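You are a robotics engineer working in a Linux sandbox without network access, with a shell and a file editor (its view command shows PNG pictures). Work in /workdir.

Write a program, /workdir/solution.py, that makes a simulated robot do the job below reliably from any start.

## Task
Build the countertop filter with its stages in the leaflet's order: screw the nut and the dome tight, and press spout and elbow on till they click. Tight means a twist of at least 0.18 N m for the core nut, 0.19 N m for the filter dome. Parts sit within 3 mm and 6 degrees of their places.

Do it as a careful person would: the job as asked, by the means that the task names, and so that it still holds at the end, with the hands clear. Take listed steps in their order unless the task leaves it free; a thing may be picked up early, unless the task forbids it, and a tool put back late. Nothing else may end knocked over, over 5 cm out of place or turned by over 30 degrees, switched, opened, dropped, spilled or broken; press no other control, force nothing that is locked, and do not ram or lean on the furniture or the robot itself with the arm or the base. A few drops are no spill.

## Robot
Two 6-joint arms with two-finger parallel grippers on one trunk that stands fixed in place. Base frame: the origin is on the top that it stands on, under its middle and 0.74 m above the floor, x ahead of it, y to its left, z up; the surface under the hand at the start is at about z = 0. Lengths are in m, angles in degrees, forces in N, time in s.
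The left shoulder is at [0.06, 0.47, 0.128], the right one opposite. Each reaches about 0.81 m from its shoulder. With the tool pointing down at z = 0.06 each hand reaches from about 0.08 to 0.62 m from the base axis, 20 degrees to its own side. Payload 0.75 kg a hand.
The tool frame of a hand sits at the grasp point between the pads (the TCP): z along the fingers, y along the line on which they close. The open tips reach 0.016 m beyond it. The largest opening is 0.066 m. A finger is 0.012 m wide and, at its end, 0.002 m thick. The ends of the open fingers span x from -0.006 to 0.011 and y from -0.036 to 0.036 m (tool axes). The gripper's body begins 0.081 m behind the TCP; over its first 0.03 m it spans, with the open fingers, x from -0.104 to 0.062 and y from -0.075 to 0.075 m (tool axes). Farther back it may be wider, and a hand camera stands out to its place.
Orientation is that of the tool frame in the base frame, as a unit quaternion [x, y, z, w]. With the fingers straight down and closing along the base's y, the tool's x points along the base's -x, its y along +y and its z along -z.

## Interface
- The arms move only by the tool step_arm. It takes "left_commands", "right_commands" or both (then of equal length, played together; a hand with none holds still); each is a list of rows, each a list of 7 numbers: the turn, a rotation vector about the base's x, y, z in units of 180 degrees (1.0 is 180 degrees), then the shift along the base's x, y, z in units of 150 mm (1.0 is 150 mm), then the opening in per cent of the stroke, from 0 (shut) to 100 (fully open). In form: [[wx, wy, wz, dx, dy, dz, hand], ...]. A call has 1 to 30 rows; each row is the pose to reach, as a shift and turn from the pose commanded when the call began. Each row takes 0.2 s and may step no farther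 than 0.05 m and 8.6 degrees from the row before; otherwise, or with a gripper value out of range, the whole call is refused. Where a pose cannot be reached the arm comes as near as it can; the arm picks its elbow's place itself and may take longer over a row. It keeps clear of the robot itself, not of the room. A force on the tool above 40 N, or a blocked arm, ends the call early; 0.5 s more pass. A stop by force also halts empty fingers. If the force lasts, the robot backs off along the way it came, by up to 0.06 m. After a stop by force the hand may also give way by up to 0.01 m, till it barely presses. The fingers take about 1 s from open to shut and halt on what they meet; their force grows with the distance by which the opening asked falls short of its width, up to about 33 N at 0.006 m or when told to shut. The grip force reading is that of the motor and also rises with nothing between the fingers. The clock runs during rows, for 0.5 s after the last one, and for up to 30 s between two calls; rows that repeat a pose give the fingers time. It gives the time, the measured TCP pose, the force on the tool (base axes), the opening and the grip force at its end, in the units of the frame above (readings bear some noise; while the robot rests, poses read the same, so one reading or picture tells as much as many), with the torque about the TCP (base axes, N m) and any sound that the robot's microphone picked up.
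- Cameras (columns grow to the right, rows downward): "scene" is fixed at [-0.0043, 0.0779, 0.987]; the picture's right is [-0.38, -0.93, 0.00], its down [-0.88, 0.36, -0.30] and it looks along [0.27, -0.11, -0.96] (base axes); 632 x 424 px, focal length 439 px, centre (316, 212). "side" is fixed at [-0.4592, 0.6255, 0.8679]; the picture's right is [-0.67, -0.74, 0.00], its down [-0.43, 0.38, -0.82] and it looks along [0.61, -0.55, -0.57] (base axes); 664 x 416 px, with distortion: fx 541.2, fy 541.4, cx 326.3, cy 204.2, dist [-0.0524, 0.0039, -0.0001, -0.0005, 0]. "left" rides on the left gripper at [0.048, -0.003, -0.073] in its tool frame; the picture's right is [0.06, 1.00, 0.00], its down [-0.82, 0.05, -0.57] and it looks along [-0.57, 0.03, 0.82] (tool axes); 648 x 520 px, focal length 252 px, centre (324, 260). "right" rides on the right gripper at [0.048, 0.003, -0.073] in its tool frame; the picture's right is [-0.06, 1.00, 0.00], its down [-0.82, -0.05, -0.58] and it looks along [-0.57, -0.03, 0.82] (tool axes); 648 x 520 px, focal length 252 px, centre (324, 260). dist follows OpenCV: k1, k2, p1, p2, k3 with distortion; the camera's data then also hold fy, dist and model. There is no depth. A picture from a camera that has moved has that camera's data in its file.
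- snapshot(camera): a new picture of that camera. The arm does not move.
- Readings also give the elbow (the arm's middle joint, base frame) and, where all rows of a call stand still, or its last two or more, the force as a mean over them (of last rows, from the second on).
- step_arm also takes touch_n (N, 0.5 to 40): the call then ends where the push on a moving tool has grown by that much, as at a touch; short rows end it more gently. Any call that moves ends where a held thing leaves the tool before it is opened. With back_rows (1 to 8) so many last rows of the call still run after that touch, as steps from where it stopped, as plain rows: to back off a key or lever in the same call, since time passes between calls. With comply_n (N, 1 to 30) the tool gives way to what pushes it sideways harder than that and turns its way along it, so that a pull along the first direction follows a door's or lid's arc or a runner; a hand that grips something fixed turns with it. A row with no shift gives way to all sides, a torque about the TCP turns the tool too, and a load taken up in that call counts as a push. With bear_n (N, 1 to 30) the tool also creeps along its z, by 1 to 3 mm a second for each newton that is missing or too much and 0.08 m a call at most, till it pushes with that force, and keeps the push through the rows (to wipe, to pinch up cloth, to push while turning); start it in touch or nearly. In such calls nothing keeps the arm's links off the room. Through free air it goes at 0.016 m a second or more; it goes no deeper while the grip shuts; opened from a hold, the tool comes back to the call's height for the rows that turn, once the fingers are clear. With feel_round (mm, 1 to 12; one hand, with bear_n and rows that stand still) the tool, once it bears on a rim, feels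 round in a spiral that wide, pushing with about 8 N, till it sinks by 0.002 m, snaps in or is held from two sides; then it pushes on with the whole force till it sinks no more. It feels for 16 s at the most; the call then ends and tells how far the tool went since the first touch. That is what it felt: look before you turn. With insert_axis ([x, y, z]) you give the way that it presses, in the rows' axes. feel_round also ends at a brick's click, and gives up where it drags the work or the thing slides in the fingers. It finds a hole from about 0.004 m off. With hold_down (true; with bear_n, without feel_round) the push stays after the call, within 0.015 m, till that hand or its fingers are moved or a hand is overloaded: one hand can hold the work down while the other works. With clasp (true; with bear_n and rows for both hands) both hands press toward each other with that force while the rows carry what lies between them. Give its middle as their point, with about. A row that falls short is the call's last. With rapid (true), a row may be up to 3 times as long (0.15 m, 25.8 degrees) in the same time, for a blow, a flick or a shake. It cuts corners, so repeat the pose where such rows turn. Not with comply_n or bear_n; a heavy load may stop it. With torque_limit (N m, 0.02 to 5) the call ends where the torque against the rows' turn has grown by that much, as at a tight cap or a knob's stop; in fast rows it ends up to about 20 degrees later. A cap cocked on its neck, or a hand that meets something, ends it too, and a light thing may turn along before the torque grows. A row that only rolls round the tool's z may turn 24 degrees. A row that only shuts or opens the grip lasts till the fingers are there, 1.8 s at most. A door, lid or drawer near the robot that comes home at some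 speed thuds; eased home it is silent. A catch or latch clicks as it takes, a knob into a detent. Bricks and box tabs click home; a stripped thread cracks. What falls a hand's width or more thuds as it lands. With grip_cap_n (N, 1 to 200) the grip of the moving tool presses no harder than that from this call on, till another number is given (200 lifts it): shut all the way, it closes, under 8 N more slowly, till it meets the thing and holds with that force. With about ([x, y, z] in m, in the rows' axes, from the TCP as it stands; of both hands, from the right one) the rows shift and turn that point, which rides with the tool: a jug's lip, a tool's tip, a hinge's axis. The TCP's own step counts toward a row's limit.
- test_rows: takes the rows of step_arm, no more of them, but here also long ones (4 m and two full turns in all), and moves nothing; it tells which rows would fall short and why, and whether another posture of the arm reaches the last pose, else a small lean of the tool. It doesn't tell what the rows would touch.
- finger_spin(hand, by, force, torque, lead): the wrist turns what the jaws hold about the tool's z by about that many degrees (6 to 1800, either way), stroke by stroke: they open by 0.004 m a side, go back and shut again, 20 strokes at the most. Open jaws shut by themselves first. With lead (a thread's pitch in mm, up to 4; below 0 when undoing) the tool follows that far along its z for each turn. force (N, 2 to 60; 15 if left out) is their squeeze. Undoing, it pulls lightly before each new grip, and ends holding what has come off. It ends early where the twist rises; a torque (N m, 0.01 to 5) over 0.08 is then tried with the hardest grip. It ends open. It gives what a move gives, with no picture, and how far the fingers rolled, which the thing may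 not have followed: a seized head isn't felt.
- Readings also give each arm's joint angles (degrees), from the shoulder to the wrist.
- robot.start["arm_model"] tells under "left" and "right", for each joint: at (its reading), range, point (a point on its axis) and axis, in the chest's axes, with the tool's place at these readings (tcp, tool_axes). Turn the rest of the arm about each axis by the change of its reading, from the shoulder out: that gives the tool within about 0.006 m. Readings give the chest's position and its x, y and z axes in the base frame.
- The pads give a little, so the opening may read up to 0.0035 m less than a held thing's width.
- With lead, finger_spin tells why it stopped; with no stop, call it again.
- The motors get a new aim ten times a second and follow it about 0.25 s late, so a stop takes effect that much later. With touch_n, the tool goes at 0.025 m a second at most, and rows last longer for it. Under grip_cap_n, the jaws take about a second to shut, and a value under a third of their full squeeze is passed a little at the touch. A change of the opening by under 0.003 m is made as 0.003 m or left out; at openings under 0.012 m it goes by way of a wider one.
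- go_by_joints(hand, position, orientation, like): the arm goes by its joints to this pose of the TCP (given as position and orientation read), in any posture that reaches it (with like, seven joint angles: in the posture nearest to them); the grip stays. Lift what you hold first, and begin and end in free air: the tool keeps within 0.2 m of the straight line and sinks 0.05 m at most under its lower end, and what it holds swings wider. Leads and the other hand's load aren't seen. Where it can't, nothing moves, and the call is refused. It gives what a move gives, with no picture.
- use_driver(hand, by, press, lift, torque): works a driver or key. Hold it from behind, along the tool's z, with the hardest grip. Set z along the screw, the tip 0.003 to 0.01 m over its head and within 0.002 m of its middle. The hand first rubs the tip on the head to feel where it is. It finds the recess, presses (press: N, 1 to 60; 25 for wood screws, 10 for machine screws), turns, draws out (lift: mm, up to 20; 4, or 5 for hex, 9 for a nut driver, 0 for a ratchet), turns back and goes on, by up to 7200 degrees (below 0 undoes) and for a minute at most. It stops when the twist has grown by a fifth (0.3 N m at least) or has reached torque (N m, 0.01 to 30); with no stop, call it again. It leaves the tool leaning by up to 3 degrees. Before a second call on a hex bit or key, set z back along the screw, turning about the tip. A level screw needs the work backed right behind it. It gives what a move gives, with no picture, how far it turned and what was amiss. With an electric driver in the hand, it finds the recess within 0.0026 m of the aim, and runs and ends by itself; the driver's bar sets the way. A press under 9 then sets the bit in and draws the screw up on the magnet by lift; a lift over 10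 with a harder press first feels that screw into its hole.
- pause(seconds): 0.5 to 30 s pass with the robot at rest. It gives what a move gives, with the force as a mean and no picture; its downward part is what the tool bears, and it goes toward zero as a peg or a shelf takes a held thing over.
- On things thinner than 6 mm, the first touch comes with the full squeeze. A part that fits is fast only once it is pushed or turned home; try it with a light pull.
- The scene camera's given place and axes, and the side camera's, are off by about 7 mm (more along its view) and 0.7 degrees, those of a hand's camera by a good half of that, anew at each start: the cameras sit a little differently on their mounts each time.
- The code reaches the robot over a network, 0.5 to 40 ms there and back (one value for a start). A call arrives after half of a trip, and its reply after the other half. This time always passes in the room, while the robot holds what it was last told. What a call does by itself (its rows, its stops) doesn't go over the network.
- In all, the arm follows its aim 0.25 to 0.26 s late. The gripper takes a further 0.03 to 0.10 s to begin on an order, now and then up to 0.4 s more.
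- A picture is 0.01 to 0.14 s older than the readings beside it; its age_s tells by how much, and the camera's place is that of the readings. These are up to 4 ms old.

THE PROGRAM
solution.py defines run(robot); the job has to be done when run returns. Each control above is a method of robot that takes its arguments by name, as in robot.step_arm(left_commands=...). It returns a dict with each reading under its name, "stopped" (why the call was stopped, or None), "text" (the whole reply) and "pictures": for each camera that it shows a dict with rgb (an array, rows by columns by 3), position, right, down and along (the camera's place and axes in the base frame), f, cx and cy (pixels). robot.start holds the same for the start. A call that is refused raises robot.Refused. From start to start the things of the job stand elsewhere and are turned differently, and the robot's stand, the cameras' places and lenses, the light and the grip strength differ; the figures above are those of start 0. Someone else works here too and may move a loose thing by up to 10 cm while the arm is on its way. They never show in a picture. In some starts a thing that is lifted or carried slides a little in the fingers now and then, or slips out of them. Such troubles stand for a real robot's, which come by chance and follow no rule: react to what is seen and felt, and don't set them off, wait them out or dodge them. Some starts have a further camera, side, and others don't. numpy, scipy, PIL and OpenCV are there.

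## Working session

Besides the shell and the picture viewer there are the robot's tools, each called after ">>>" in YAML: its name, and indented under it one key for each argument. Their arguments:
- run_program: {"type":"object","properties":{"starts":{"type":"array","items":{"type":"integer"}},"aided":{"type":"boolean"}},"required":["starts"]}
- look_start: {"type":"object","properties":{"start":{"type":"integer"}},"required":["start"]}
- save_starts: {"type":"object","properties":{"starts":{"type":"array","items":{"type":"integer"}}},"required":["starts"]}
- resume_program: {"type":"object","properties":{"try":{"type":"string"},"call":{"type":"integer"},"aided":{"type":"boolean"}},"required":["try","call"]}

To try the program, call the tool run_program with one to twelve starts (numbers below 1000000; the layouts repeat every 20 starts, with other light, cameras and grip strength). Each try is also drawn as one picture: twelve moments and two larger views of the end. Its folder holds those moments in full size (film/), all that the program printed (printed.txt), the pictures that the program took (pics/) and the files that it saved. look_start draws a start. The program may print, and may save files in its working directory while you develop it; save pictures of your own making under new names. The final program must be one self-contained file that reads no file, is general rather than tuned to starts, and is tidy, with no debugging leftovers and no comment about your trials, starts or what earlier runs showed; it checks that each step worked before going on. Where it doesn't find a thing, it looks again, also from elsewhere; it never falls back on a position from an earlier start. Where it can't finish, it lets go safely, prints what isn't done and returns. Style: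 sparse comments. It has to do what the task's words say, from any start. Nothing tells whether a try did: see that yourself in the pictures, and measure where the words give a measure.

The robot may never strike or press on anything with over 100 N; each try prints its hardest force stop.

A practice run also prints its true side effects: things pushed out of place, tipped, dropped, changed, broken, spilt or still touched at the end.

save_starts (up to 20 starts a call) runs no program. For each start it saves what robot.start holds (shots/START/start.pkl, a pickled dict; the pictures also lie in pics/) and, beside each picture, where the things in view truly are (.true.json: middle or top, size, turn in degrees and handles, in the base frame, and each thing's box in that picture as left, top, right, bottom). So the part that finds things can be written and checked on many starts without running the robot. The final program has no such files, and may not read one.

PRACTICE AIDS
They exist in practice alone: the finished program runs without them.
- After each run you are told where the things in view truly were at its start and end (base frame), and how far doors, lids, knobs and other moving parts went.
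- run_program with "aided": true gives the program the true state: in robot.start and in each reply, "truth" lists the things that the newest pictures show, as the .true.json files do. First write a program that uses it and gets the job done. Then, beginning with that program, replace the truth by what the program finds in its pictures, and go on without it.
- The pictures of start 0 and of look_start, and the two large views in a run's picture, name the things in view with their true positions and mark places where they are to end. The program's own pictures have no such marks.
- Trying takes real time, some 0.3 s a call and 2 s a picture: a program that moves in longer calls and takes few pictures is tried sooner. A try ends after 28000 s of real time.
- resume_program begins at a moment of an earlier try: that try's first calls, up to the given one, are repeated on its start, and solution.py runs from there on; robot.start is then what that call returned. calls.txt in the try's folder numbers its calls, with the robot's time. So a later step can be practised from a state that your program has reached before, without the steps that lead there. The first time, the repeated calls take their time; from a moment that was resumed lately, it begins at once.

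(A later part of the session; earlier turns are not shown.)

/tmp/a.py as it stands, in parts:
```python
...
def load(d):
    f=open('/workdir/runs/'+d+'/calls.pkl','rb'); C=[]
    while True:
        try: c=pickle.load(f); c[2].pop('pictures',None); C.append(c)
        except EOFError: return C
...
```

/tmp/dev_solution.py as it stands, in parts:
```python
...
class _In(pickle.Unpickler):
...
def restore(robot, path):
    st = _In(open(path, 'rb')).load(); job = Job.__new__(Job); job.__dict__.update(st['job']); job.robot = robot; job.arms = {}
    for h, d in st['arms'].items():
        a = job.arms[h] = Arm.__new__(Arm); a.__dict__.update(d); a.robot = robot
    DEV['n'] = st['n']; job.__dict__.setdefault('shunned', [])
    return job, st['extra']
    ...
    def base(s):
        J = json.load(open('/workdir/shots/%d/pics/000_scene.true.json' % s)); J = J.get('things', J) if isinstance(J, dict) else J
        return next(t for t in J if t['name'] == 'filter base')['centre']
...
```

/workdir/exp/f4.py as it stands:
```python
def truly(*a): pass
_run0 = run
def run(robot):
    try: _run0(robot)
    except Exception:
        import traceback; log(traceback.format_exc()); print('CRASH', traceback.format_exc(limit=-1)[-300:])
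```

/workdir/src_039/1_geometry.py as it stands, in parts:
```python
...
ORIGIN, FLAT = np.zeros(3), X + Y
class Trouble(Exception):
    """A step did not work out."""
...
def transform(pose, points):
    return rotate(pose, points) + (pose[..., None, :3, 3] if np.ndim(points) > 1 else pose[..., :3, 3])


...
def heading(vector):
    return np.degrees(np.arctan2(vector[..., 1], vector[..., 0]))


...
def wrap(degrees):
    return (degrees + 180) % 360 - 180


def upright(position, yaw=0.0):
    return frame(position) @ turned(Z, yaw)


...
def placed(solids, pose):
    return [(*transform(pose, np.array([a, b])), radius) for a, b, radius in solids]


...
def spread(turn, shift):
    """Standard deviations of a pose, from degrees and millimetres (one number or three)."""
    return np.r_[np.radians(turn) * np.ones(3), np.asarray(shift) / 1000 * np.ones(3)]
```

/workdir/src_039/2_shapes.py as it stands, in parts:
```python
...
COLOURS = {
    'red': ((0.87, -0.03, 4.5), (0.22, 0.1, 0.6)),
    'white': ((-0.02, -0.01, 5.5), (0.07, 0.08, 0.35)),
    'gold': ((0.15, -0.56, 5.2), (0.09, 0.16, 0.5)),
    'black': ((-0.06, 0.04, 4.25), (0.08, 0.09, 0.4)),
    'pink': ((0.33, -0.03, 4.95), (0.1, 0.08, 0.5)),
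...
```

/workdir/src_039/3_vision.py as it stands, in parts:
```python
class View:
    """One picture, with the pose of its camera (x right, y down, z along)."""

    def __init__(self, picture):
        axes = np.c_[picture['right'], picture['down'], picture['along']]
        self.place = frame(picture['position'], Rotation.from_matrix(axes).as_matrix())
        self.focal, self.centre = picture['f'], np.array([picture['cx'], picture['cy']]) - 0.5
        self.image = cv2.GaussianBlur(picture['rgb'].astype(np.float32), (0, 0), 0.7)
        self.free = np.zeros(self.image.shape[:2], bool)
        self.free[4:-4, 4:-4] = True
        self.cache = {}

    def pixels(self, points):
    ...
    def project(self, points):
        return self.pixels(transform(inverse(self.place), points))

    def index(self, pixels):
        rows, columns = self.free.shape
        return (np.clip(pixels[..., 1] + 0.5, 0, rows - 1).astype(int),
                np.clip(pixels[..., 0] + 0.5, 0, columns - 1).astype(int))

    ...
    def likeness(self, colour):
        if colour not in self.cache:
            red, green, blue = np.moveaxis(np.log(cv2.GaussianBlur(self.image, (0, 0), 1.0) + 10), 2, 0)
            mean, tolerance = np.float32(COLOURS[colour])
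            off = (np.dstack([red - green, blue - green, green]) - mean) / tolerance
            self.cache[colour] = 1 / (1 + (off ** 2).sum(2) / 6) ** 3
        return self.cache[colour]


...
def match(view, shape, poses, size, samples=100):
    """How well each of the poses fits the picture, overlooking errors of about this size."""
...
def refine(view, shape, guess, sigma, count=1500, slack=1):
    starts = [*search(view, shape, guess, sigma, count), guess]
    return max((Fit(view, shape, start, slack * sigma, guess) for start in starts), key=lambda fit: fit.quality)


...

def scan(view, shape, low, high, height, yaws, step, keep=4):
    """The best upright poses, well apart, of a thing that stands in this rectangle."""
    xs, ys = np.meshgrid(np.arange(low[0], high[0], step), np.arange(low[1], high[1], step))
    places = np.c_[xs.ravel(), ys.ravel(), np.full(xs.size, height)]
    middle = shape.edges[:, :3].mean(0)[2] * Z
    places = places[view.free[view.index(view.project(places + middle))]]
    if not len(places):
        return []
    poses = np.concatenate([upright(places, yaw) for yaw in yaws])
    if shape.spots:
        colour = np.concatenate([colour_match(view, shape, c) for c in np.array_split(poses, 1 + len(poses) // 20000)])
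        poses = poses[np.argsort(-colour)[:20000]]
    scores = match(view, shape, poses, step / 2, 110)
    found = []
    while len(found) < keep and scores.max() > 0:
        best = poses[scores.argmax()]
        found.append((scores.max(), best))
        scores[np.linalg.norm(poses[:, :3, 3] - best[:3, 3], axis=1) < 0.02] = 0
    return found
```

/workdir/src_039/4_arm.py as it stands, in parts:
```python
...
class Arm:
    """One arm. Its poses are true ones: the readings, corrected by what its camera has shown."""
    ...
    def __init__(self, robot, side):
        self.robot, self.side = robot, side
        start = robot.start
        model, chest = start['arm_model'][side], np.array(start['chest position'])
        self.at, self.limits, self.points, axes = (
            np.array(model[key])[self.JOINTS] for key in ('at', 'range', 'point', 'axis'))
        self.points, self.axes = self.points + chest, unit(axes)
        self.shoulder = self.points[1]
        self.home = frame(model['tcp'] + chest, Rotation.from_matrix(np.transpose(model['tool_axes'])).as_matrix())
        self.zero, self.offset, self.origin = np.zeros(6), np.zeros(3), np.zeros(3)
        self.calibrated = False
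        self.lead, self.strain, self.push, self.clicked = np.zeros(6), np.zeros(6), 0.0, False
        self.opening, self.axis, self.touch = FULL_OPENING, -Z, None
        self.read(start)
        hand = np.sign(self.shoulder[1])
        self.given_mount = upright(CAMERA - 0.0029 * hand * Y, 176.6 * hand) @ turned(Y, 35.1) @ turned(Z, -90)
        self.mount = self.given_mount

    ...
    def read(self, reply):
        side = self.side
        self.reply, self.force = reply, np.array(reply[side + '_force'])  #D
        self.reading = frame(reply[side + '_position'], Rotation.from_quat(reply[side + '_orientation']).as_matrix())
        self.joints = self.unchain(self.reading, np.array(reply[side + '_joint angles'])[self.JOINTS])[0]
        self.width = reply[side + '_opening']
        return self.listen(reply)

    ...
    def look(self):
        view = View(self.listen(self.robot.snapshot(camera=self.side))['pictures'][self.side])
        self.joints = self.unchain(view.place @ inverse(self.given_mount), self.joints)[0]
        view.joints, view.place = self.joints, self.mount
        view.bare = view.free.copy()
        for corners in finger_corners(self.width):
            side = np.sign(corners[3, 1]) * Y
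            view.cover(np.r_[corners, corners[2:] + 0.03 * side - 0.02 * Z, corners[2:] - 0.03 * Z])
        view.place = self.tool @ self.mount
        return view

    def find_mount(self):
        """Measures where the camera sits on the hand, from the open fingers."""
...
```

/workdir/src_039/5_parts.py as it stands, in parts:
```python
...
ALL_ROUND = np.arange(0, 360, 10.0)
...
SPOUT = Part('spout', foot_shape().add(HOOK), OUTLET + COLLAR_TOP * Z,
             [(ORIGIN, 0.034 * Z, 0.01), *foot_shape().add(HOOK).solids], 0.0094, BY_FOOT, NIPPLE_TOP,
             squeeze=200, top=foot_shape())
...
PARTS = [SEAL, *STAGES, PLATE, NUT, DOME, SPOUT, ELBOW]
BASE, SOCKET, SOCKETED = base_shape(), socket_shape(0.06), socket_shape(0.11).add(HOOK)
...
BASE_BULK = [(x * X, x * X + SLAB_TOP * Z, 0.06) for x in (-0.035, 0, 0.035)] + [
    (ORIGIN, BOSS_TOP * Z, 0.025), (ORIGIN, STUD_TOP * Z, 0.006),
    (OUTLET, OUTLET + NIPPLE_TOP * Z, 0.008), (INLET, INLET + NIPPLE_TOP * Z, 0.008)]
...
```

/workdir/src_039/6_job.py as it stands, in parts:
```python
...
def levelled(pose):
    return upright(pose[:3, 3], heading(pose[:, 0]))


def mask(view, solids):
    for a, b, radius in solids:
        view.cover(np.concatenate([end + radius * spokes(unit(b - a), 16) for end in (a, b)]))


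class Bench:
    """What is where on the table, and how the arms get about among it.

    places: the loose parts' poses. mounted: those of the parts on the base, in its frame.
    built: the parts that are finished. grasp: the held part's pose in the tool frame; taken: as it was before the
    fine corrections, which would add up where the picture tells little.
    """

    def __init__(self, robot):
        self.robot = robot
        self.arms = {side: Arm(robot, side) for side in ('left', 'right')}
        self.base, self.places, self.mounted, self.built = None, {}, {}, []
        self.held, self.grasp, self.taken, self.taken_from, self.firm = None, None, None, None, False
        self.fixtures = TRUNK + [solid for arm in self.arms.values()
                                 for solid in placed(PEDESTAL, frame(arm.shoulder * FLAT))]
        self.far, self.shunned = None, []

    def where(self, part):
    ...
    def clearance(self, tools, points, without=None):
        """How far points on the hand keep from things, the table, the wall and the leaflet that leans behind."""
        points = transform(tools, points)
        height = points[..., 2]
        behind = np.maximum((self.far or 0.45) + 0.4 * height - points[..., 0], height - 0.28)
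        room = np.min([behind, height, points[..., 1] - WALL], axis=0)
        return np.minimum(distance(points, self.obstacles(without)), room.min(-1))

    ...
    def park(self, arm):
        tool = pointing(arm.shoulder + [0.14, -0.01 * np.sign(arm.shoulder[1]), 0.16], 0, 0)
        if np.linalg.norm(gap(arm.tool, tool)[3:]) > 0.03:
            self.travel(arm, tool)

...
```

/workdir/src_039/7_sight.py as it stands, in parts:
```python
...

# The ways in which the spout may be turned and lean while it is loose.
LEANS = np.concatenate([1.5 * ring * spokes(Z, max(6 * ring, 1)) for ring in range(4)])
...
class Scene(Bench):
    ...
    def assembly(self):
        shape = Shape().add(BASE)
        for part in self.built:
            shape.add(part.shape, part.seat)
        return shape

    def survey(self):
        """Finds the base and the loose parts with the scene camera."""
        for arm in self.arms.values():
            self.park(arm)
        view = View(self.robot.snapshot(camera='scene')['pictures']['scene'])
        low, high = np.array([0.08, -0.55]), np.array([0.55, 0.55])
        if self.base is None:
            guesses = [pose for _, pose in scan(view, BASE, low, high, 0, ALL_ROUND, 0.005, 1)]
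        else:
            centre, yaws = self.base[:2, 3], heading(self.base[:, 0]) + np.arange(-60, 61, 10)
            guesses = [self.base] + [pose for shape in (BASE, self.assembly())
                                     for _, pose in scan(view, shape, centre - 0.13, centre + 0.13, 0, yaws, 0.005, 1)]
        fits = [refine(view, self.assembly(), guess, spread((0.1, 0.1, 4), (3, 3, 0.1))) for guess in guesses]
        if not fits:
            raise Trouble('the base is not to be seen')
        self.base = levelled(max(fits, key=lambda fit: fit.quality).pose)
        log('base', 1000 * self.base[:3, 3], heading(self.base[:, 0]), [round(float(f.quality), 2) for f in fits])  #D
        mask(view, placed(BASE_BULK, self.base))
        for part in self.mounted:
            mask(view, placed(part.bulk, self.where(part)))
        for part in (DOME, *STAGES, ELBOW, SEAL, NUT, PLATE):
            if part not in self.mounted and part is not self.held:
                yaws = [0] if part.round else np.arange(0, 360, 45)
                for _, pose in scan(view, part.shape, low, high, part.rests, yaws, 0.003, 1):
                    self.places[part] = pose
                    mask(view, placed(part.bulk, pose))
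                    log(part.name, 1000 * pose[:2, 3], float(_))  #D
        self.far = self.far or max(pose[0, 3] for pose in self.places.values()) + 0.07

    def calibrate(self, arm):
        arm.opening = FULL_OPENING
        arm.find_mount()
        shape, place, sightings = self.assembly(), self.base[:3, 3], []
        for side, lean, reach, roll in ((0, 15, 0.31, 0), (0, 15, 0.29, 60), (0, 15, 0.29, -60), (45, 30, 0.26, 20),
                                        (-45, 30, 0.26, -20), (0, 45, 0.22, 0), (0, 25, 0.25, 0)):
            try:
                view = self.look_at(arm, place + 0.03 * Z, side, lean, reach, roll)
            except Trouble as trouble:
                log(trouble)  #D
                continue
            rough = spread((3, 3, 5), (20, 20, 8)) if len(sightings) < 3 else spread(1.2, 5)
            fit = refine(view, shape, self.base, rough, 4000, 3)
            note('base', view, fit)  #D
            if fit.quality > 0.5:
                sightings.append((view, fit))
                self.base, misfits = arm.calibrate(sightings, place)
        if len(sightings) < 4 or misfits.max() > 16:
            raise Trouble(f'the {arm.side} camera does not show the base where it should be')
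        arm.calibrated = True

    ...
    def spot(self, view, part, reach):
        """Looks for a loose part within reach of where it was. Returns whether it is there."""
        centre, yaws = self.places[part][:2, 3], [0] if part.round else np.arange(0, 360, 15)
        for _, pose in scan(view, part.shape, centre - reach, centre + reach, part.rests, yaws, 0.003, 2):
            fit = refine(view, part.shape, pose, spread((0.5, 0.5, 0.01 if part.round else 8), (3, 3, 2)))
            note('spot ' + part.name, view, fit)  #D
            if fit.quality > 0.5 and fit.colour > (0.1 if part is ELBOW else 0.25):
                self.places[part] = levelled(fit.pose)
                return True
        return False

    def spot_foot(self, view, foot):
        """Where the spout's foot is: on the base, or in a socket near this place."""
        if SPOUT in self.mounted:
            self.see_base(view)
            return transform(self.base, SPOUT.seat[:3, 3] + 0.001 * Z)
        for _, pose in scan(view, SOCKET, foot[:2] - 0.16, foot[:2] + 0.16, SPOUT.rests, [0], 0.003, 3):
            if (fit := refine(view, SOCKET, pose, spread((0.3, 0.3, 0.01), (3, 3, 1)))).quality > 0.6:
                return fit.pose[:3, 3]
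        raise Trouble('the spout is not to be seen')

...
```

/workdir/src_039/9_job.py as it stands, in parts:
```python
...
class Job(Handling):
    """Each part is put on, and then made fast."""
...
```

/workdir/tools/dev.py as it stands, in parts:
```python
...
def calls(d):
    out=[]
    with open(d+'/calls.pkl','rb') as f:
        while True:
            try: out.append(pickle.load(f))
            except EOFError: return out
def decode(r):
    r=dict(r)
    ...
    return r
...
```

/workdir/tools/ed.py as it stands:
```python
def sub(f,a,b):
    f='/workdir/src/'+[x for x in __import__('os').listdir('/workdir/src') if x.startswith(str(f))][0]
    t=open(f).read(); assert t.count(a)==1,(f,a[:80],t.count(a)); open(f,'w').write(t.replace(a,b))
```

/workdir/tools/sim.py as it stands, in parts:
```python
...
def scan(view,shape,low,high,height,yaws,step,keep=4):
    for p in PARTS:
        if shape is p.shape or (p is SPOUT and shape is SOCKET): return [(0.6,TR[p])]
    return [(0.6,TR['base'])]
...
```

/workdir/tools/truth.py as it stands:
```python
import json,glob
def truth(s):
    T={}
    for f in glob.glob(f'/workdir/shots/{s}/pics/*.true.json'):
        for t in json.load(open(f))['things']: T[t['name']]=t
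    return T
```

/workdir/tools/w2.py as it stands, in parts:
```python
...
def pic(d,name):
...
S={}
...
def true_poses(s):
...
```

```bash
cd /workdir; cat > /tmp/e.py <<'EOF'
exec(open('/workdir/tools/ed.py').read())
sub(3, '''    """One picture, with the pose of its camera (x right, y down, z along)."""

    def __init__(self, picture):
''', '''    """One picture, with the pose of its camera (x right, y down, z along) and its colour cast."""

    def __init__(self, picture, cast=ORIGIN):
''')
sub(3, '''        self.free = np.zeros(self.image.shape[:2], bool)
''', '''        red, green, blue = np.moveaxis(np.log(cv2.GaussianBlur(self.image, (0, 0), 1.0) + 10), 2, 0)
        self.tones, self.cast = np.dstack([red - green, blue - green, green]), cast
        self.free = np.zeros(self.image.shape[:2], bool)
''')
sub(3, '''        if colour not in self.cache:
            red, green, blue = np.moveaxis(np.log(cv2.GaussianBlur(self.image, (0, 0), 1.0) + 10), 2, 0)
            mean, tolerance = np.float32(COLOURS[colour])
            off = (np.dstack([red - green, blue - green, green]) - mean) / tolerance
            self.cache[colour] = 1 / (1 + (off ** 2).sum(2) / 6) ** 3
        return self.cache[colour]
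''', '''        if (key := (colour, *self.cast)) not in self.cache:
            mean, tolerance = np.float32(COLOURS[colour])
            off = (self.tones - mean - np.float32(self.cast)) / tolerance
            self.cache[key] = 1 / (1 + (off ** 2).sum(2) / 6) ** 3
        return self.cache[key]

    def cast_on(self, base):
        """The colour cast, measured on the white of the filter base at this pose."""
        tones = self.tones[self.index(self.project(transform(base, BASE.spots['white'][:, :3])))]
        return (np.median(tones, axis=0) - COLOURS['white'][0]) * FLAT
''')
sub(7, '''    def survey(self):
        """Finds the base and the loose parts with the scene camera."""
        for arm in self.arms.values():
            self.park(arm)
        view = View(self.robot.snapshot(camera='scene')['pictures']['scene'])
        low, high = np.array([0.08, -0.55]), np.array([0.55, 0.55])
        if self.base is None:
            guesses = [pose for _, pose in scan(view, BASE, low, high, 0, ALL_ROUND, 0.005, 1)]
        else:
            centre, yaws = self.base[:2, 3], heading(self.base[:, 0]) + np.arange(-60, 61, 10)
            guesses = [self.base] + [pose for shape in (BASE, self.assembly())
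                                     for _, pose in scan(view, shape, centre - 0.13, centre + 0.13, 0, yaws, 0.005, 1)]
        fits = [refine(view, self.assembly(), guess, spread((0.1, 0.1, 4), (3, 3, 0.1))) for guess in guesses]
        if not fits:
            raise Trouble('the base is not to be seen')
        self.base = levelled(max(fits, key=lambda fit: fit.quality).pose)
        log('base', 1000 * self.base[:3, 3], heading(self.base[:, 0]), [round(float(f.quality), 2) for f in fits])  #D
        mask(view, placed(BASE_BULK, self.base))
''', '''    def find_base(self, view):
        """Looks near where it was, then all over the table, also as it would show in warmer or cooler light."""
        def fitted(guesses):
            return [refine(view, self.assembly(), guess, spread((0.1, 0.1, 4), (3, 3, 0.1))) for guess in guesses]

        fits = []
        if self.base is not None:
            centre, yaws = self.base[:2, 3], heading(self.base[:, 0]) + np.arange(-60, 61, 10)
            fits = fitted([self.base, *(pose for shape in (BASE, self.assembly())
                                        for pose in scan(view, shape, centre - 0.13, centre + 0.13, 0, yaws, 0.005))])
        for view.cast in (self.cast, WARM, -WARM):
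            if all(fit.quality < 0.6 for fit in fits):
                found = fitted(scan(view, BASE, *TABLE, 0, ALL_ROUND, 0.005, 3))
                fits += [fit for fit in found if self.base is None or fit.quality > 0.6]
        if not fits:
            raise Trouble('the base is not to be seen')
        best = max(fits, key=lambda fit: fit.quality)
        self.base = levelled(best.pose)
        view.cast = self.cast = view.cast_on(self.base) if best.quality > 0.6 and not self.built else self.cast
        log('base', 1000 * self.base[:3, 3], heading(self.base[:, 0]), [round(float(f.quality), 2) for f in fits], self.cast)  #D

    def survey(self):
        """Finds the base and the loose parts with the scene camera."""
        for arm in self.arms.values():
            self.park(arm)
        view = View(self.robot.snapshot(camera='scene')['pictures']['scene'], self.cast)
        self.find_base(view)
        mask(view, placed(BASE_BULK, self.base))
''')
sub(7, "for _, pose in scan(view, part.shape, low, high, part.rests, yaws, 0.003, 1):", "for pose in scan(view, part.shape, *TABLE, part.rests, yaws, 0.003):")
sub(7, ", float(_))  #D", ")  #D")
sub(7, "for _, pose in scan(view, part.shape, centre", "for pose in scan(view, part.shape, centre")
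sub(7, "for _, pose in scan(view, SOCKET,", "for pose in scan(view, SOCKET,")
sub(3, "yaws, step, keep=4):", "yaws, step, keep=1):")
sub(3, "found.append((scores.max(), best))", "found.append(best)")
sub(7, '''# The ways in which the spout may be turned''', '''TABLE = np.array([[0.08, -0.55], [0.55, 0.55]])
WARM = np.array([0.13, -0.11, 0])

# The ways in which the spout may be turned''')
sub(6, "        self.far, self.shunned = None, []\n", "        self.far, self.shunned, self.cast = None, [], ORIGIN\n")
EOF
python3 /tmp/e.py; grep -n "scan(" src/*
cat > tools/w3.py <<'EOF'
__name__='x'; exec(open('/workdir/tools/w2.py').read())
class R(Fake):
    def __init__(s,start,p): s.start=start; s.p=p
    def snapshot(s,camera): return dict(pictures={camera:s.p},text='')
Bench.park=lambda s,a:None
def log(*a): pass
sd=float(sys.argv[1]); half=int(sys.argv[2]); rng=np.random.default_rng(5+half)
st=pickle.load(open('shots/0/start.pkl','rb'))
for s,(d,n) in sorted(S.items())[half::2]:
    p=pic(d,n); P=true_poses(s)
    w=rng.normal()*sd; g=np.exp([w+rng.normal()*sd*.4,0,-.8*w+rng.normal()*sd*.4]+rng.normal()*sd*.7-sd*.7)
    p['rgb']=np.clip(p['rgb']*g,0,255).astype(np.uint8)
    job=Job(R(st,p)); t=time.process_time(); job.survey()
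    off=job.base[:2,3]-P['base'][:2,3]; bad=[]
    if np.linalg.norm(off)>0.045 or abs(wrap(heading(job.base[:,0])-heading(P['base'][:,0])))>8: bad.append('BASE')
    for q in PARTS:
        if q in P and q is not SPOUT and np.linalg.norm(job.places[q][:2,3]-P[q][:2,3]-off)>0.025: bad.append(q.name+' %d'%(1000*np.linalg.norm(job.places[q][:2,3]-P[q][:2,3]-off)))
    print(s,'gain',np.log(g),'cast',job.cast,'cpu %.0f'%(time.process_time()-t),bad,flush=True)
EOF
export OMP_NUM_THREADS=1; (timeout 550 python3 tools/w3.py 0 0 > v/w3a.txt 2>&1 &) ; timeout 550 python3 tools/w3.py 0 1 > v/w3b.txt 2>&1; sleep 5; cat v/w3a.txt v/w3b.txt | awk '{$2="";$3="";$4="";$5="";print}'
```

```text
src/3_vision.py:205:def scan(view, shape, low, high, height, yaws, step, keep=1):
src/7_sight.py:54:                                        for pose in scan(view, shape, centre - 0.13, centre + 0.13, 0, yaws, 0.005))])
src/7_sight.py:57:                found = fitted(scan(view, BASE, *TABLE, 0, ALL_ROUND, 0.005, 3))
src/7_sight.py:78:                for pose in scan(view, part.shape, *TABLE, part.rests, yaws, 0.003):
src/7_sight.py:182:        for pose in scan(view, part.shape, centre - reach, centre + reach, part.rests, yaws, 0.003, 2):
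src/7_sight.py:195:        for pose in scan(view, SOCKET, foot[:2] - 0.16, foot[:2] + 0.16, SPOUT.rests, [0], 0.003, 3):
Traceback    
File     <module>
w=rng.normal()*sd;    
~~~~~~~~~~~~~~~~~~~~~~~~~~~~~~~~~~~~~~~~~~~~~~~~~^~~~~~~~~~~~~~~~~~~    
TypeError:     (not "float") to list
Traceback    
File     <module>
w=rng.normal()*sd;    
~~~~~~~~~~~~~~~~~~~~~~~~~~~~~~~~~~~~~~~~~~~~~~~~~^~~~~~~~~~~~~~~~~~~    
TypeError:     (not "float") to list
```

```bash
cd /workdir; sed -i 's/g=np.exp(\[w+rng.normal()\*sd\*.4,0,-.8\*w+rng.normal()\*sd\*.4\]+/g=np.exp(np.array([w+rng.normal()*sd*.4,0,-.8*w+rng.normal()*sd*.4])+/' tools/w3.py
export OMP_NUM_THREADS=1; (timeout 550 python3 tools/w3.py 0 0 > v/w3a.txt 2>&1 &) ; timeout 550 python3 tools/w3.py 0 1 > v/w3b.txt 2>&1; sleep 8; cat v/w3a.txt v/w3b.txt | sed 's/gain.*cast//'
```

```text
0  [ 0.02 -0.02 -0.  ] cpu 12 []
2  [-0.03 -0.01  0.  ] cpu 11 []
4  [-0.03  0.02  0.  ] cpu 11 []
6  [-0.01  0.03 -0.  ] cpu 12 []
8  [-0.01  0.02 -0.  ] cpu 11 []
12  [0.02 0.01 0.  ] cpu 10 []
14  [-0.01 -0.02 -0.  ] cpu 10 []
17  [-0.03 -0.02 -0.  ] cpu 10 []
21  [-0.06  0.06 -0.  ] cpu 11 []
23  [-0.02 -0.   -0.  ] cpu 11 []
26  [-0.05  0.05 -0.  ] cpu 10 []
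29  [0.02 0.01 0.  ] cpu 10 []
32  [-0.01  0.   -0.  ] cpu 10 []
37  [0.   0.01 0.  ] cpu 10 []
40  [0.01 0.   0.  ] cpu 11 []
42  [ 0.02 -0.02  0.  ] cpu 10 []
44  [-0.02 -0.01 -0.  ] cpu 11 []
46  [-0.05  0.05 -0.  ] cpu 10 []
48  [-0.02 -0.01 -0.  ] cpu 11 []
50  [-0.01 -0.   -0.  ] cpu 12 []
52  [ 0.02 -0.07  0.  ] cpu 11 []
54  [ 0.02 -0.06 -0.  ] cpu 12 []
56  [-0.06  0.04 -0.  ] cpu 11 []
58  [-0.02  0.03  0.  ] cpu 10 []
60  [ 0.03 -0.01  0.  ] cpu 10 []
64  [-0.02  0.05 -0.  ] cpu 11 []
67  [ 0.03 -0.03 -0.  ] cpu 10 []
76  [-0.02  0.01  0.  ] cpu 11 []
1  [-0.01 -0.   -0.  ] cpu 11 []
3  [ 0.02 -0.02  0.  ] cpu 11 []
5  [ 0.   -0.02  0.  ] cpu 12 []
7  [-0.02 -0.01 -0.  ] cpu 11 []
10  [-0.06  0.05 -0.  ] cpu 10 []
13  [ 0.03 -0.02 -0.  ] cpu 10 []
16  [-0.03  0.   -0.  ] cpu 11 []
19  [0.02 0.01 0.  ] cpu 10 []
22  [ 0.02 -0.01  0.  ] cpu 11 []
24  [ 0.01 -0.03 -0.  ] cpu 11 []
28  [-0.04  0.04 -0.  ] cpu 11 []
31  [ 0.01 -0.03  0.  ] cpu 10 []
35  [-0.01  0.04 -0.  ] cpu 13 []
39  [ 0.08 -0.04 -0.  ] cpu 11 []
41  [-0.02  0.01 -0.  ] cpu 10 []
43  [-0.09  0.04 -0.  ] cpu 9 []
45  [-0.04  0.03 -0.  ] cpu 11 []
47  [-0.02 -0.   -0.  ] cpu 12 []
49  [0.02 0.01 0.  ] cpu 10 []
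51  [0.02 0.01 0.  ] cpu 13 []
53  [ 0.13 -0.09 -0.  ] cpu 14 []
55  [0.01 0.01 0.  ] cpu 10 []
57  [-0.04  0.03 -0.  ] cpu 12 []
59  [0.02 0.01 0.  ] cpu 12 []
63  [ 0.02 -0.   -0.  ] cpu 11 []
66  [ 0.02 -0.02 -0.  ] cpu 11 []
70  [-0.02 -0.03 -0.  ] cpu 11 []
83  [-0.01 -0.01 -0.  ] cpu 11 []
```

```bash
cd /workdir; export OMP_NUM_THREADS=1; (timeout 560 python3 tools/w3.py 0.1 0 > v/w3a.txt 2>&1 &) ; timeout 560 python3 tools/w3.py 0.1 1 > v/w3b.txt 2>&1; sleep 8; cat v/w3a.txt v/w3b.txt | grep -c "\[\]";  cat v/w3a.txt v/w3b.txt | grep -v "\[\]"
```

```text
55
3 gain [ 0.19  0.03 -0.02] cast [ 0.03 -0.07  0.  ] cpu 11 ['pressure plate 196']
```

```bash
cd /workdir; cat > tools/w4.py <<'EOF'
exec(open('/workdir/tools/dev.py').read())
def log(*a): pass
def checkpoint(*a,**k): pass
def truly(*a): pass
import re
def pic(d,n,side):
    L=pic.L.setdefault(d,None) or calls(d); pic.L={d:L}; return decode(L[n][2])['pictures']
pic.L={}
for d in sorted(glob.glob('runs/03[78]_start*')):
    L=calls(d); lines=open(d+'/log.txt').read().split('\n'); res={'left':[],'right':[]}
    cks=sorted(glob.glob(d+'/ck_*core_nut.pkl'))
    job,_=restore(None,cks[0])
    for l in lines:
        m=re.match(r' *(\d+) +[\d.]+ base q ([\d.]+) n (\d+) c ([\d.]+) \[(.*?)\] tilt .* yaw ([-\d.]+)(.*)',l)
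        if not m or float(m[2])<0.6: continue
        n=int(m[1]); r=L[n][2]
        if 'pictures' not in r or n>int(os.path.basename(cks[0])[3:6]): continue
        side=next(iter(r['pictures'])); a=job.arms[side]; j=n-1
        while side+'_opening' not in L[j][2]: j-=1
        a.read(L[j][2])
        class R:
            def snapshot(s,camera): return decode(r)
        a.robot=R(); v=a.look(); pose=upright(np.array(m[5].split(),float)/1000,float(m[6]))
        if not m[7]:
            pose=refine(v,BASE,job.base,spread(1,8),1000).pose
            res[side].append(v.cast_on(pose))
    print(d[-2:],*[(k,np.median(x,0)[:2],np.std(x,0)[:2],len(x)) for k,x in res.items()],flush=True)
EOF
OMP_NUM_THREADS=1 timeout 500 python3 tools/w4.py 2>&1 | sed 's/array//g'
```

```text
40 ('left', ([-0.03,  0.03]), ([0., 0.]), 7) ('right', ([0.01, 0.  ]), ([0., 0.]), 7)
41 ('left', ([-0.02,  0.01]), ([0., 0.]), 5) ('right', ([-0.02,  0.01]), ([0., 0.]), 7)
42 ('left', ([-0.  , -0.01]), ([0., 0.]), 7) ('right', ([ 0.02, -0.03]), ([0.  , 0.01]), 7)
43 ('left', ([-0.03, -0.02]), ([0., 0.]), 7) ('right', ([-0.02,  0.01]), ([0., 0.]), 7)
44 ('left', ([-0.05,  0.01]), ([0., 0.]), 7) ('right', ([-0.02, -0.  ]), ([0., 0.]), 7)
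45 ('left', ([-0.02,  0.01]), ([0.01, 0.  ]), 7) ('right', ([-0.03,  0.02]), ([0.01, 0.  ]), 7)
46 ('left', ([-0.03,  0.05]), ([0., 0.]), 7) ('right', ([-0.05,  0.05]), ([0.01, 0.01]), 7)
47 ('left', ([-0.05,  0.06]), ([0.  , 0.02]), 7) ('right', ([ 0.02, -0.  ]), ([0., 0.]), 7)
48 ('left', ([0.02, 0.  ]), ([0.01, 0.01]), 7) ('right', ([-0.  , -0.04]), ([0.01, 0.01]), 7)
49 ('left', ([-0.03,  0.01]), ([0.01, 0.  ]), 7) ('right', ([-0.03,  0.  ]), ([0.01, 0.01]), 7)
50 ('left', ([-0.05,  0.01]), ([0., 0.]), 7) ('right', ([-0.01, -0.01]), ([0., 0.]), 7)
51 ('left', ([ 0.01, -0.  ]), ([0., 0.]), 7) ('right', ([ 0.02, -0.01]), ([0.  , 0.01]), 7)
56 ('left', ([-0.03,  0.02]), ([0., 0.]), 7) ('right', ([-0.02,  0.04]), ([0., 0.]), 7)
60 ('left', ([-0.01,  0.  ]), ([0.01, 0.  ]), 7) ('right', ([ 0.02, -0.  ]), ([0., 0.]), 7)
63 ('left', ([-0.02,  0.01]), ([0.01, 0.  ]), 7) ('right', ([0.01, 0.01]), ([0., 0.]), 7)
70 ('left', ([-0.03, -0.04]), ([0., 0.]), 7) ('right', ([-0.01, -0.06]), ([0.  , 0.01]), 7)
```

```bash
cd /workdir; cat > /tmp/e.py <<'EOF'
exec(open('/workdir/tools/ed.py').read())
sub(4, "        self.calibrated = False\n", "        self.calibrated, self.cast = False, ORIGIN\n")
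sub(4, "['pictures'][self.side])", "['pictures'][self.side], self.cast)")
sub(7, """                self.base, misfits = arm.calibrate(sightings, place)
""", """                self.base, misfits = arm.calibrate(sightings, place)
                arm.cast = np.median([view.cast_on(fit.pose) for view, fit in sightings], axis=0)
                log('cast', arm.cast)  #D
""")
EOF
python3 /tmp/e.py
sed -i 's/return \[(0.6,TR\[p\])\]/return [TR[p]]/; s/return \[(0.6,TR\[.base.\])\]/return [TR["base"]]/' tools/sim.py
python3 tools/build.py exp/f4.py; OMP_NUM_THREADS=1 timeout 500 python3 tools/sim.py 13 2>&1 | tail -12
sed -n 1,12p src/7_sight.py; sed -n 40,85p src/7_sight.py
```

```text
1914 lines
13 calls 384 t 673 cpu 28 tight ['D333:17', 'D339:30'] plans 7.49 3.43 []


def squared(tube):
    """A tube lies true between the pads, however it was taken."""
    axis = tube[:3, 2]
    tube = frame(PAD, rotation(np.cross(axis, unit(axis * (X + Z))))) @ frame(-PAD) @ tube
    return frame(-transform(tube, (PAD - tube[:3, 3]) @ tube[:3, 2] * Z)[1] * Y) @ tube


TABLE = np.array([[0.08, -0.55], [0.55, 0.55]])
WARM = np.array([0.13, -0.11, 0])

        shape = Shape().add(BASE)
        for part in self.built:
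            shape.add(part.shape, part.seat)
        return shape

    def find_base(self, view):
        """Looks near where it was, then all over the table, also as it would show in warmer or cooler light."""
        def fitted(guesses):
            return [refine(view, self.assembly(), guess, spread((0.1, 0.1, 4), (3, 3, 0.1))) for guess in guesses]

        fits = []
        if self.base is not None:
            centre, yaws = self.base[:2, 3], heading(self.base[:, 0]) + np.arange(-60, 61, 10)
            fits = fitted([self.base, *(pose for shape in (BASE, self.assembly())
                                        for pose in scan(view, shape, centre - 0.13, centre + 0.13, 0, yaws, 0.005))])
        for view.cast in (self.cast, WARM, -WARM):
            if all(fit.quality < 0.6 for fit in fits):
                found = fitted(scan(view, BASE, *TABLE, 0, ALL_ROUND, 0.005, 3))
                fits += [fit for fit in found if self.base is None or fit.quality > 0.6]
        if not fits:
            raise Trouble('the base is not to be seen')
        best = max(fits, key=lambda fit: fit.quality)
        self.base = levelled(best.pose)
        view.cast = self.cast = view.cast_on(self.base) if best.quality > 0.6 and not self.built else self.cast
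        log('base', 1000 * self.base[:3, 3], heading(self.base[:, 0]), [round(float(f.quality), 2) for f in fits], self.cast)  #D

    def survey(self):
        """Finds the base and the loose parts with the scene camera."""
        for arm in self.arms.values():
            self.park(arm)
        view = View(self.robot.snapshot(camera='scene')['pictures']['scene'], self.cast)
        self.find_base(view)
        mask(view, placed(BASE_BULK, self.base))
        for part in self.mounted:
            mask(view, placed(part.bulk, self.where(part)))
        for part in (DOME, *STAGES, ELBOW, SEAL, NUT, PLATE):
            if part not in self.mounted and part is not self.held:
                yaws = [0] if part.round else np.arange(0, 360, 45)
                for pose in scan(view, part.shape, *TABLE, part.rests, yaws, 0.003):
                    self.places[part] = pose
                    mask(view, placed(part.bulk, pose))
                    log(part.name, 1000 * pose[:2, 3])  #D
        self.far = self.far or max(pose[0, 3] for pose in self.places.values()) + 0.07

    def calibrate(self, arm):
        arm.opening = FULL_OPENING
```

```bash
cd /workdir; cat > /tmp/e.py <<'EOF'
exec(open('/workdir/tools/ed.py').read())
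sub(7, """        for view.cast in (self.cast, WARM, -WARM):
            if all(fit.quality < 0.6 for fit in fits):
                found""", """        for cast in (self.cast, WARM, -WARM):
            if all(fit.quality < 0.6 for fit in fits):
                view.cast = cast
                found""")
sub(7, """        view.cast = self.cast = view.cast_on(self.base) if best.quality > 0.6 and not self.built else self.cast
""", """        if best.quality > 0.6 and not self.built:
            self.cast = view.cast_on(self.base)
        view.cast = self.cast
""")
sub(7, """        self.far = self.far or max(pose[0, 3] for pose in self.places.values()) + 0.07
""", """        if not any(arm.calibrated for arm in self.arms.values()):
            self.far = max(pose[0, 3] for pose in self.places.values()) + 0.07
""")
sub(6, "(self.far or 0.45)", "self.far")
sub(6, "self.far, self.shunned, self.cast = None, [], ORIGIN", "self.far, self.shunned, self.cast = 0.45, [], ORIGIN")
sub(6, """    fine corrections, which would add up where the picture tells little.
""", """    fine corrections, which would add up where the picture tells little. far: the x at which the leaflet begins.
    shunned: tool poses that have not worked out. cast: the scene camera's colour cast.
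""")
EOF
python3 /tmp/e.py; grep -n "self.far" src/*
```

```text
src/6_job.py:31:        self.far, self.shunned, self.cast = 0.45, [], ORIGIN
src/6_job.py:49:        behind = np.maximum(self.far + 0.4 * height - points[..., 0], height - 0.28)
src/7_sight.py:86:            self.far = max(pose[0, 3] for pose in self.places.values()) + 0.07
```

>>> save_starts:
  starts: [220,221,222,223,224,225,226,227,228,229,230,231,232,233,234,235,236,237,238,239]

```text
shots/220: start.pkl, pics/000_scene.true.json, pics/000_right.true.json, pics/000_left.true.json, pics/000_side.true.json
shots/221: start.pkl, pics/000_scene.true.json, pics/000_right.true.json, pics/000_left.true.json, pics/000_side.true.json
shots/222: start.pkl, pics/000_scene.true.json, pics/000_right.true.json, pics/000_left.true.json, pics/000_side.true.json
shots/223: start.pkl, pics/000_scene.true.json, pics/000_right.true.json, pics/000_left.true.json, pics/000_side.true.json
shots/224: start.pkl, pics/000_scene.true.json, pics/000_right.true.json, pics/000_left.true.json, pics/000_side.true.json
shots/225: start.pkl, pics/000_scene.true.json, pics/000_right.true.json, pics/000_left.true.json, pics/000_side.true.json
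shots/226: start.pkl, pics/000_scene.true.json, pics/000_right.true.json, pics/000_left.true.json, pics/000_side.true.json
shots/227: start.pkl, pics/000_scene.true.json, pics/000_right.true.json, pics/000_left.true.json, pics/000_side.true.json
shots/228: start.pkl, pics/000_scene.true.json, pics/000_right.true.json, pics/000_left.true.json, pics/000_side.true.json
shots/229: start.pkl, pics/000_scene.true.json, pics/000_right.true.json, pics/000_left.true.json, pics/000_side.true.json
shots/230: start.pkl, pics/000_scene.true.json, pics/000_right.true.json, pics/000_left.true.json, pics/000_side.true.json
shots/231: start.pkl, pics/000_scene.true.json, pics/000_right.true.json, pics/000_left.true.json, pics/000_side.true.json
shots/232: start.pkl, pics/000_scene.true.json, pics/000_right.true.json, pics/000_left.true.json, pics/000_side.true.json
shots/233: start.pkl, pics/000_scene.true.json, pics/000_right.true.json, pics/000_left.true.json, pics/000_side.true.json
shots/234: start.pkl, pics/000_scene.true.json, pics/000_right.true.json, pics/000_left.true.json, pics/000_side.true.json
shots/235: start.pkl, pics/000_scene.true.json, pics/000_right.true.json, pics/000_left.true.json, pics/000_side.true.json
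shots/236: start.pkl, pics/000_scene.true.json, pics/000_right.true.json, pics/000_left.true.json, pics/000_side.true.json
shots/237: start.pkl, pics/000_scene.true.json, pics/000_right.true.json, pics/000_left.true.json, pics/000_side.true.json
shots/238: start.pkl, pics/000_scene.true.json, pics/000_right.true.json, pics/000_left.true.json, pics/000_side.true.json
shots/239: start.pkl, pics/000_scene.true.json, pics/000_right.true.json, pics/000_left.true.json, pics/000_side.true.json
```

>>> save_starts:
  starts: [240,241,242,243,244,245,246,247,248,249,250,251,252,253,254,255,256,257,258,259]

```text
shots/240: start.pkl, pics/000_scene.true.json, pics/000_right.true.json, pics/000_left.true.json, pics/000_side.true.json
shots/241: start.pkl, pics/000_scene.true.json, pics/000_right.true.json, pics/000_left.true.json, pics/000_side.true.json
shots/242: start.pkl, pics/000_scene.true.json, pics/000_right.true.json, pics/000_left.true.json, pics/000_side.true.json
shots/243: start.pkl, pics/000_scene.true.json, pics/000_right.true.json, pics/000_left.true.json, pics/000_side.true.json
shots/244: start.pkl, pics/000_scene.true.json, pics/000_right.true.json, pics/000_left.true.json, pics/000_side.true.json
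shots/245: start.pkl, pics/000_scene.true.json, pics/000_right.true.json, pics/000_left.true.json, pics/000_side.true.json
shots/246: start.pkl, pics/000_scene.true.json, pics/000_right.true.json, pics/000_left.true.json, pics/000_side.true.json
shots/247: start.pkl, pics/000_scene.true.json, pics/000_right.true.json, pics/000_left.true.json, pics/000_side.true.json
shots/248: start.pkl, pics/000_scene.true.json, pics/000_right.true.json, pics/000_left.true.json, pics/000_side.true.json
shots/249: start.pkl, pics/000_scene.true.json, pics/000_right.true.json, pics/000_left.true.json, pics/000_side.true.json
shots/250: start.pkl, pics/000_scene.true.json, pics/000_right.true.json, pics/000_left.true.json, pics/000_side.true.json
shots/251: start.pkl, pics/000_scene.true.json, pics/000_right.true.json, pics/000_left.true.json, pics/000_side.true.json
shots/252: start.pkl, pics/000_scene.true.json, pics/000_right.true.json, pics/000_left.true.json, pics/000_side.true.json
shots/253: start.pkl, pics/000_scene.true.json, pics/000_right.true.json, pics/000_left.true.json, pics/000_side.true.json
shots/254: start.pkl, pics/000_scene.true.json, pics/000_right.true.json, pics/000_left.true.json, pics/000_side.true.json
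shots/255: start.pkl, pics/000_scene.true.json, pics/000_right.true.json, pics/000_left.true.json, pics/000_side.true.json
shots/256: start.pkl, pics/000_scene.true.json, pics/000_right.true.json, pics/000_left.true.json, pics/000_side.true.json
shots/257: start.pkl, pics/000_scene.true.json, pics/000_right.true.json, pics/000_left.true.json, pics/000_side.true.json
shots/258: start.pkl, pics/000_scene.true.json, pics/000_right.true.json, pics/000_left.true.json, pics/000_side.true.json
shots/259: start.pkl, pics/000_scene.true.json, pics/000_right.true.json, pics/000_left.true.json, pics/000_side.true.json
```

>>> save_starts:
  starts: [260,261,262,263,264,265,266,267,268,269,270,271,272,273,274,275,276,277,278,279]

```text
shots/260: start.pkl, pics/000_scene.true.json, pics/000_right.true.json, pics/000_left.true.json, pics/000_side.true.json
shots/261: start.pkl, pics/000_scene.true.json, pics/000_right.true.json, pics/000_left.true.json, pics/000_side.true.json
shots/262: start.pkl, pics/000_scene.true.json, pics/000_right.true.json, pics/000_left.true.json, pics/000_side.true.json
shots/263: start.pkl, pics/000_scene.true.json, pics/000_right.true.json, pics/000_left.true.json, pics/000_side.true.json
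shots/264: start.pkl, pics/000_scene.true.json, pics/000_right.true.json, pics/000_left.true.json, pics/000_side.true.json
shots/265: start.pkl, pics/000_scene.true.json, pics/000_right.true.json, pics/000_left.true.json, pics/000_side.true.json
shots/266: start.pkl, pics/000_scene.true.json, pics/000_right.true.json, pics/000_left.true.json, pics/000_side.true.json
shots/267: start.pkl, pics/000_scene.true.json, pics/000_right.true.json, pics/000_left.true.json, pics/000_side.true.json
shots/268: start.pkl, pics/000_scene.true.json, pics/000_right.true.json, pics/000_left.true.json, pics/000_side.true.json
shots/269: start.pkl, pics/000_scene.true.json, pics/000_right.true.json, pics/000_left.true.json, pics/000_side.true.json
shots/270: start.pkl, pics/000_scene.true.json, pics/000_right.true.json, pics/000_left.true.json, pics/000_side.true.json
shots/271: start.pkl, pics/000_scene.true.json, pics/000_right.true.json, pics/000_left.true.json, pics/000_side.true.json
shots/272: start.pkl, pics/000_scene.true.json, pics/000_right.true.json, pics/000_left.true.json, pics/000_side.true.json
shots/273: start.pkl, pics/000_scene.true.json, pics/000_right.true.json, pics/000_left.true.json, pics/000_side.true.json
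shots/274: start.pkl, pics/000_scene.true.json, pics/000_right.true.json, pics/000_left.true.json, pics/000_side.true.json
shots/275: start.pkl, pics/000_scene.true.json, pics/000_right.true.json, pics/000_left.true.json, pics/000_side.true.json
shots/276: start.pkl, pics/000_scene.true.json, pics/000_right.true.json, pics/000_left.true.json, pics/000_side.true.json
shots/277: start.pkl, pics/000_scene.true.json, pics/000_right.true.json, pics/000_left.true.json, pics/000_side.true.json
shots/278: start.pkl, pics/000_scene.true.json, pics/000_right.true.json, pics/000_left.true.json, pics/000_side.true.json
shots/279: start.pkl, pics/000_scene.true.json, pics/000_right.true.json, pics/000_left.true.json, pics/000_side.true.json
```

```bash
cd /workdir; cat > tools/w5.py <<'EOF'
exec(open('/workdir/tools/dev.py').read())
def note(tag,view,fit,*a): note.q=fit.quality
rows={}
for s in list(range(20))+[53]+list(range(200,280)):
    st=pickle.load(open(f'shots/{s}/start.pkl','rb')); r={}
    for c in ('scene','left','right'):
        im=st['pictures'][c]['rgb'].astype(np.float32); l=np.log(im.reshape(-1,3).mean(0)+10)
        g=im.mean(2); hp=g-cv2.medianBlur(g,5); noise=np.percentile(abs(hp),60)
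        a=cv2.GaussianBlur(g,(0,0),0.7); b=cv2.GaussianBlur(g,(0,0),2.5); gr=lambda x:np.percentile(np.hypot(*np.gradient(x)),99.5)
        r[c]=[l[0]-l[1],l[2]-l[1],l[1],noise,gr(a)/gr(b),(im.min(2)>250).mean(),0]
        if c!='scene':
            class R(Fake):
                def snapshot(self,camera): return dict(pictures=st['pictures'],text='')
            Arm(R(st),c).find_mount(); r[c][-1]=note.q
    rows[s]=np.array([r[c] for c in ('scene','left','right')])
pickle.dump(rows,open('v/stats.pkl','wb'))
EOF
OMP_NUM_THREADS=1 timeout 570 python3 tools/w5.py; cat > tools/w6.py <<'EOF'
import pickle,numpy as np
np.set_printoptions(precision=2,suppress=True,linewidth=200)
R=pickle.load(open('/workdir/v/stats.pkl','rb')); D={}
for s,r in R.items():
    m=np.median([x for t,x in R.items() if t%20==s%20],0); d=r.copy(); d[:,:3]-=m[:,:3]; D[s]=d
S=np.array(list(D)); A=np.array(list(D.values()))
for k,n in enumerate(['R/G','B/G','bright','noise','sharp','sat','mountq']):
    for c,cam in enumerate(['scene','left','right']):
        o=np.argsort(A[:,c,k]); print(n,cam,'med %.2f'%np.median(A[:,c,k]),'low',[(int(S[i]),round(float(A[i,c,k]),2)) for i in o[:4]],'high',[(int(S[i]),round(float(A[i,c,k]),2)) for i in o[-4:]])
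print(D[53])
EOF
python3 tools/w6.py
```

```text
R/G scene med 0.00 low [(206, -0.09), (269, -0.09), (279, -0.08), (263, -0.08)] high [(219, 0.07), (208, 0.09), (235, 0.13), (53, 0.16)]
R/G left med 0.00 low [(248, -0.08), (220, -0.08), (223, -0.07), (237, -0.07)] high [(214, 0.05), (204, 0.05), (202, 0.1), (235, 0.26)]
R/G right med 0.00 low [(216, -0.09), (240, -0.06), (244, -0.06), (268, -0.06)] high [(3, 0.06), (217, 0.06), (235, 0.06), (252, 0.06)]
B/G scene med 0.00 low [(235, -0.11), (53, -0.1), (243, -0.09), (208, -0.09)] high [(212, 0.07), (18, 0.07), (269, 0.07), (278, 0.07)]
B/G left med 0.00 low [(235, -0.17), (243, -0.07), (218, -0.06), (208, -0.06)] high [(19, 0.04), (220, 0.05), (248, 0.05), (237, 0.06)]
B/G right med 0.00 low [(261, -0.08), (14, -0.07), (252, -0.06), (211, -0.06)] high [(242, 0.05), (19, 0.06), (212, 0.07), (240, 0.07)]
bright scene med 0.00 low [(241, -0.46), (227, -0.32), (252, -0.15), (53, -0.13)] high [(2, 0.12), (12, 0.13), (19, 0.14), (228, 0.15)]
bright left med 0.00 low [(240, -0.31), (203, -0.18), (257, -0.15), (2, -0.12)] high [(277, 0.14), (12, 0.19), (270, 0.2), (0, 0.22)]
bright right med 0.00 low [(231, -0.31), (258, -0.23), (225, -0.19), (249, -0.15)] high [(243, 0.15), (207, 0.16), (218, 0.17), (1, 0.26)]
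noise scene med 1.33 low [(240, 0.67), (278, 0.67), (5, 1.0), (1, 1.0)] high [(224, 2.33), (0, 2.33), (204, 2.33), (13, 2.33)]
noise left med 1.00 low [(228, 0.67), (226, 0.67), (261, 0.67), (248, 0.67)] high [(273, 2.0), (269, 2.0), (279, 2.0), (275, 2.33)]
noise right med 1.00 low [(263, 0.67), (223, 0.67), (237, 0.67), (11, 0.67)] high [(269, 2.0), (260, 2.0), (244, 2.0), (2, 2.33)]
sharp scene med 3.02 low [(236, 2.39), (203, 2.45), (12, 2.54), (5, 2.55)] high [(274, 3.37), (223, 3.43), (271, 3.44), (204, 3.53)]
sharp left med 2.34 low [(217, 1.81), (228, 1.83), (225, 1.84), (278, 1.85)] high [(205, 2.86), (13, 2.89), (221, 2.9), (237, 2.92)]
sharp right med 2.52 low [(208, 1.9), (203, 1.94), (257, 1.95), (4, 2.0)] high [(2, 2.95), (238, 2.95), (219, 2.96), (209, 2.97)]
sat scene med 0.00 low [(6, 0.0), (4, 0.0), (11, 0.0), (210, 0.0)] high [(266, 0.04), (205, 0.06), (207, 0.06), (253, 0.06)]
sat left med 0.00 low [(1, 0.0), (2, 0.0), (6, 0.0), (5, 0.0)] high [(258, 0.08), (202, 0.11), (277, 0.11), (0, 0.12)]
sat right med 0.00 low [(4, 0.0), (201, 0.0), (208, 0.0), (204, 0.0)] high [(207, 0.07), (1, 0.07), (256, 0.08), (218, 0.1)]
mountq scene med 0.00 low [(0, 0.0), (1, 0.0), (2, 0.0), (3, 0.0)] high [(276, 0.0), (277, 0.0), (278, 0.0), (279, 0.0)]
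mountq left med 0.99 low [(244, 0.82), (200, 0.86), (230, 0.9), (269, 0.93)] high [(276, 1.0), (277, 1.0), (278, 1.0), (279, 1.0)]
mountq right med 1.00 low [(1, 0.96), (12, 0.96), (225, 0.96), (237, 0.96)] high [(276, 1.0), (277, 1.0), (278, 1.0), (279, 1.0)]
[[ 0.16 -0.1  -0.13  1.67  3.    0.    0.  ]
 [-0.01 -0.02  0.04  1.    1.95  0.    0.98]
 [-0.03 -0.   -0.05  1.67  2.31  0.    1.  ]]
```

```bash
cd /workdir; python3 - <<'EOF'
import cv2,numpy as np
L=[(235,'left'),(235,'scene'),(241,'scene'),(227,'scene'),(240,'left'),(231,'right'),(202,'left'),(244,'left'),(208,'right'),(217,'left'),(218,'right'),(236,'scene')]
ims=[]
for s,c in L:
    im=cv2.resize(cv2.imread(f'shots/{s}/pics/000_{c}.png'),(400,300)); cv2.putText(im,f'{s} {c}',(4,16),0,.6,(0,255,255),2); ims.append(im)
cv2.imwrite('v/a.png',np.vstack([np.hstack(ims[k:k+4]) for k in range(0,12,4)]))
EOF
sed -i 's/res\[side\].append(v.cast_on(pose))/res[side].append(np.median(v.tones[v.index(v.project(transform(pose,BASE.spots["white"][:,:3])))],0)-COLOURS["white"][0])/; s/np.median(x,0)\[:2\],np.std(x,0)\[:2\]/np.median(x,0),np.std(x,0)[2].round(2)/' tools/w4.py; OMP_NUM_THREADS=1 timeout 500 python3 tools/w4.py 2>&1 | sed 's/array//g; s/np.float32//g; s/np.float64//g'
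```

```text
Traceback (most recent call last):
  File "/workdir/tools/w4.py", line 23, in <module>
    a.robot=R(); v=a.look(); pose=upright(np.(m[5].split(),float)/1000,float(m[6]))
                   ~~~~~~^^
  File "/workdir/src/4_arm.py", line 272, in look
    view = View(self.listen(self.robot.snapshot(camera=self.side))['pictures'][self.side], self.cast)
                                                                                           ^^^^^^^^^
AttributeError: 'Arm' object has no attribute 'cast'
```

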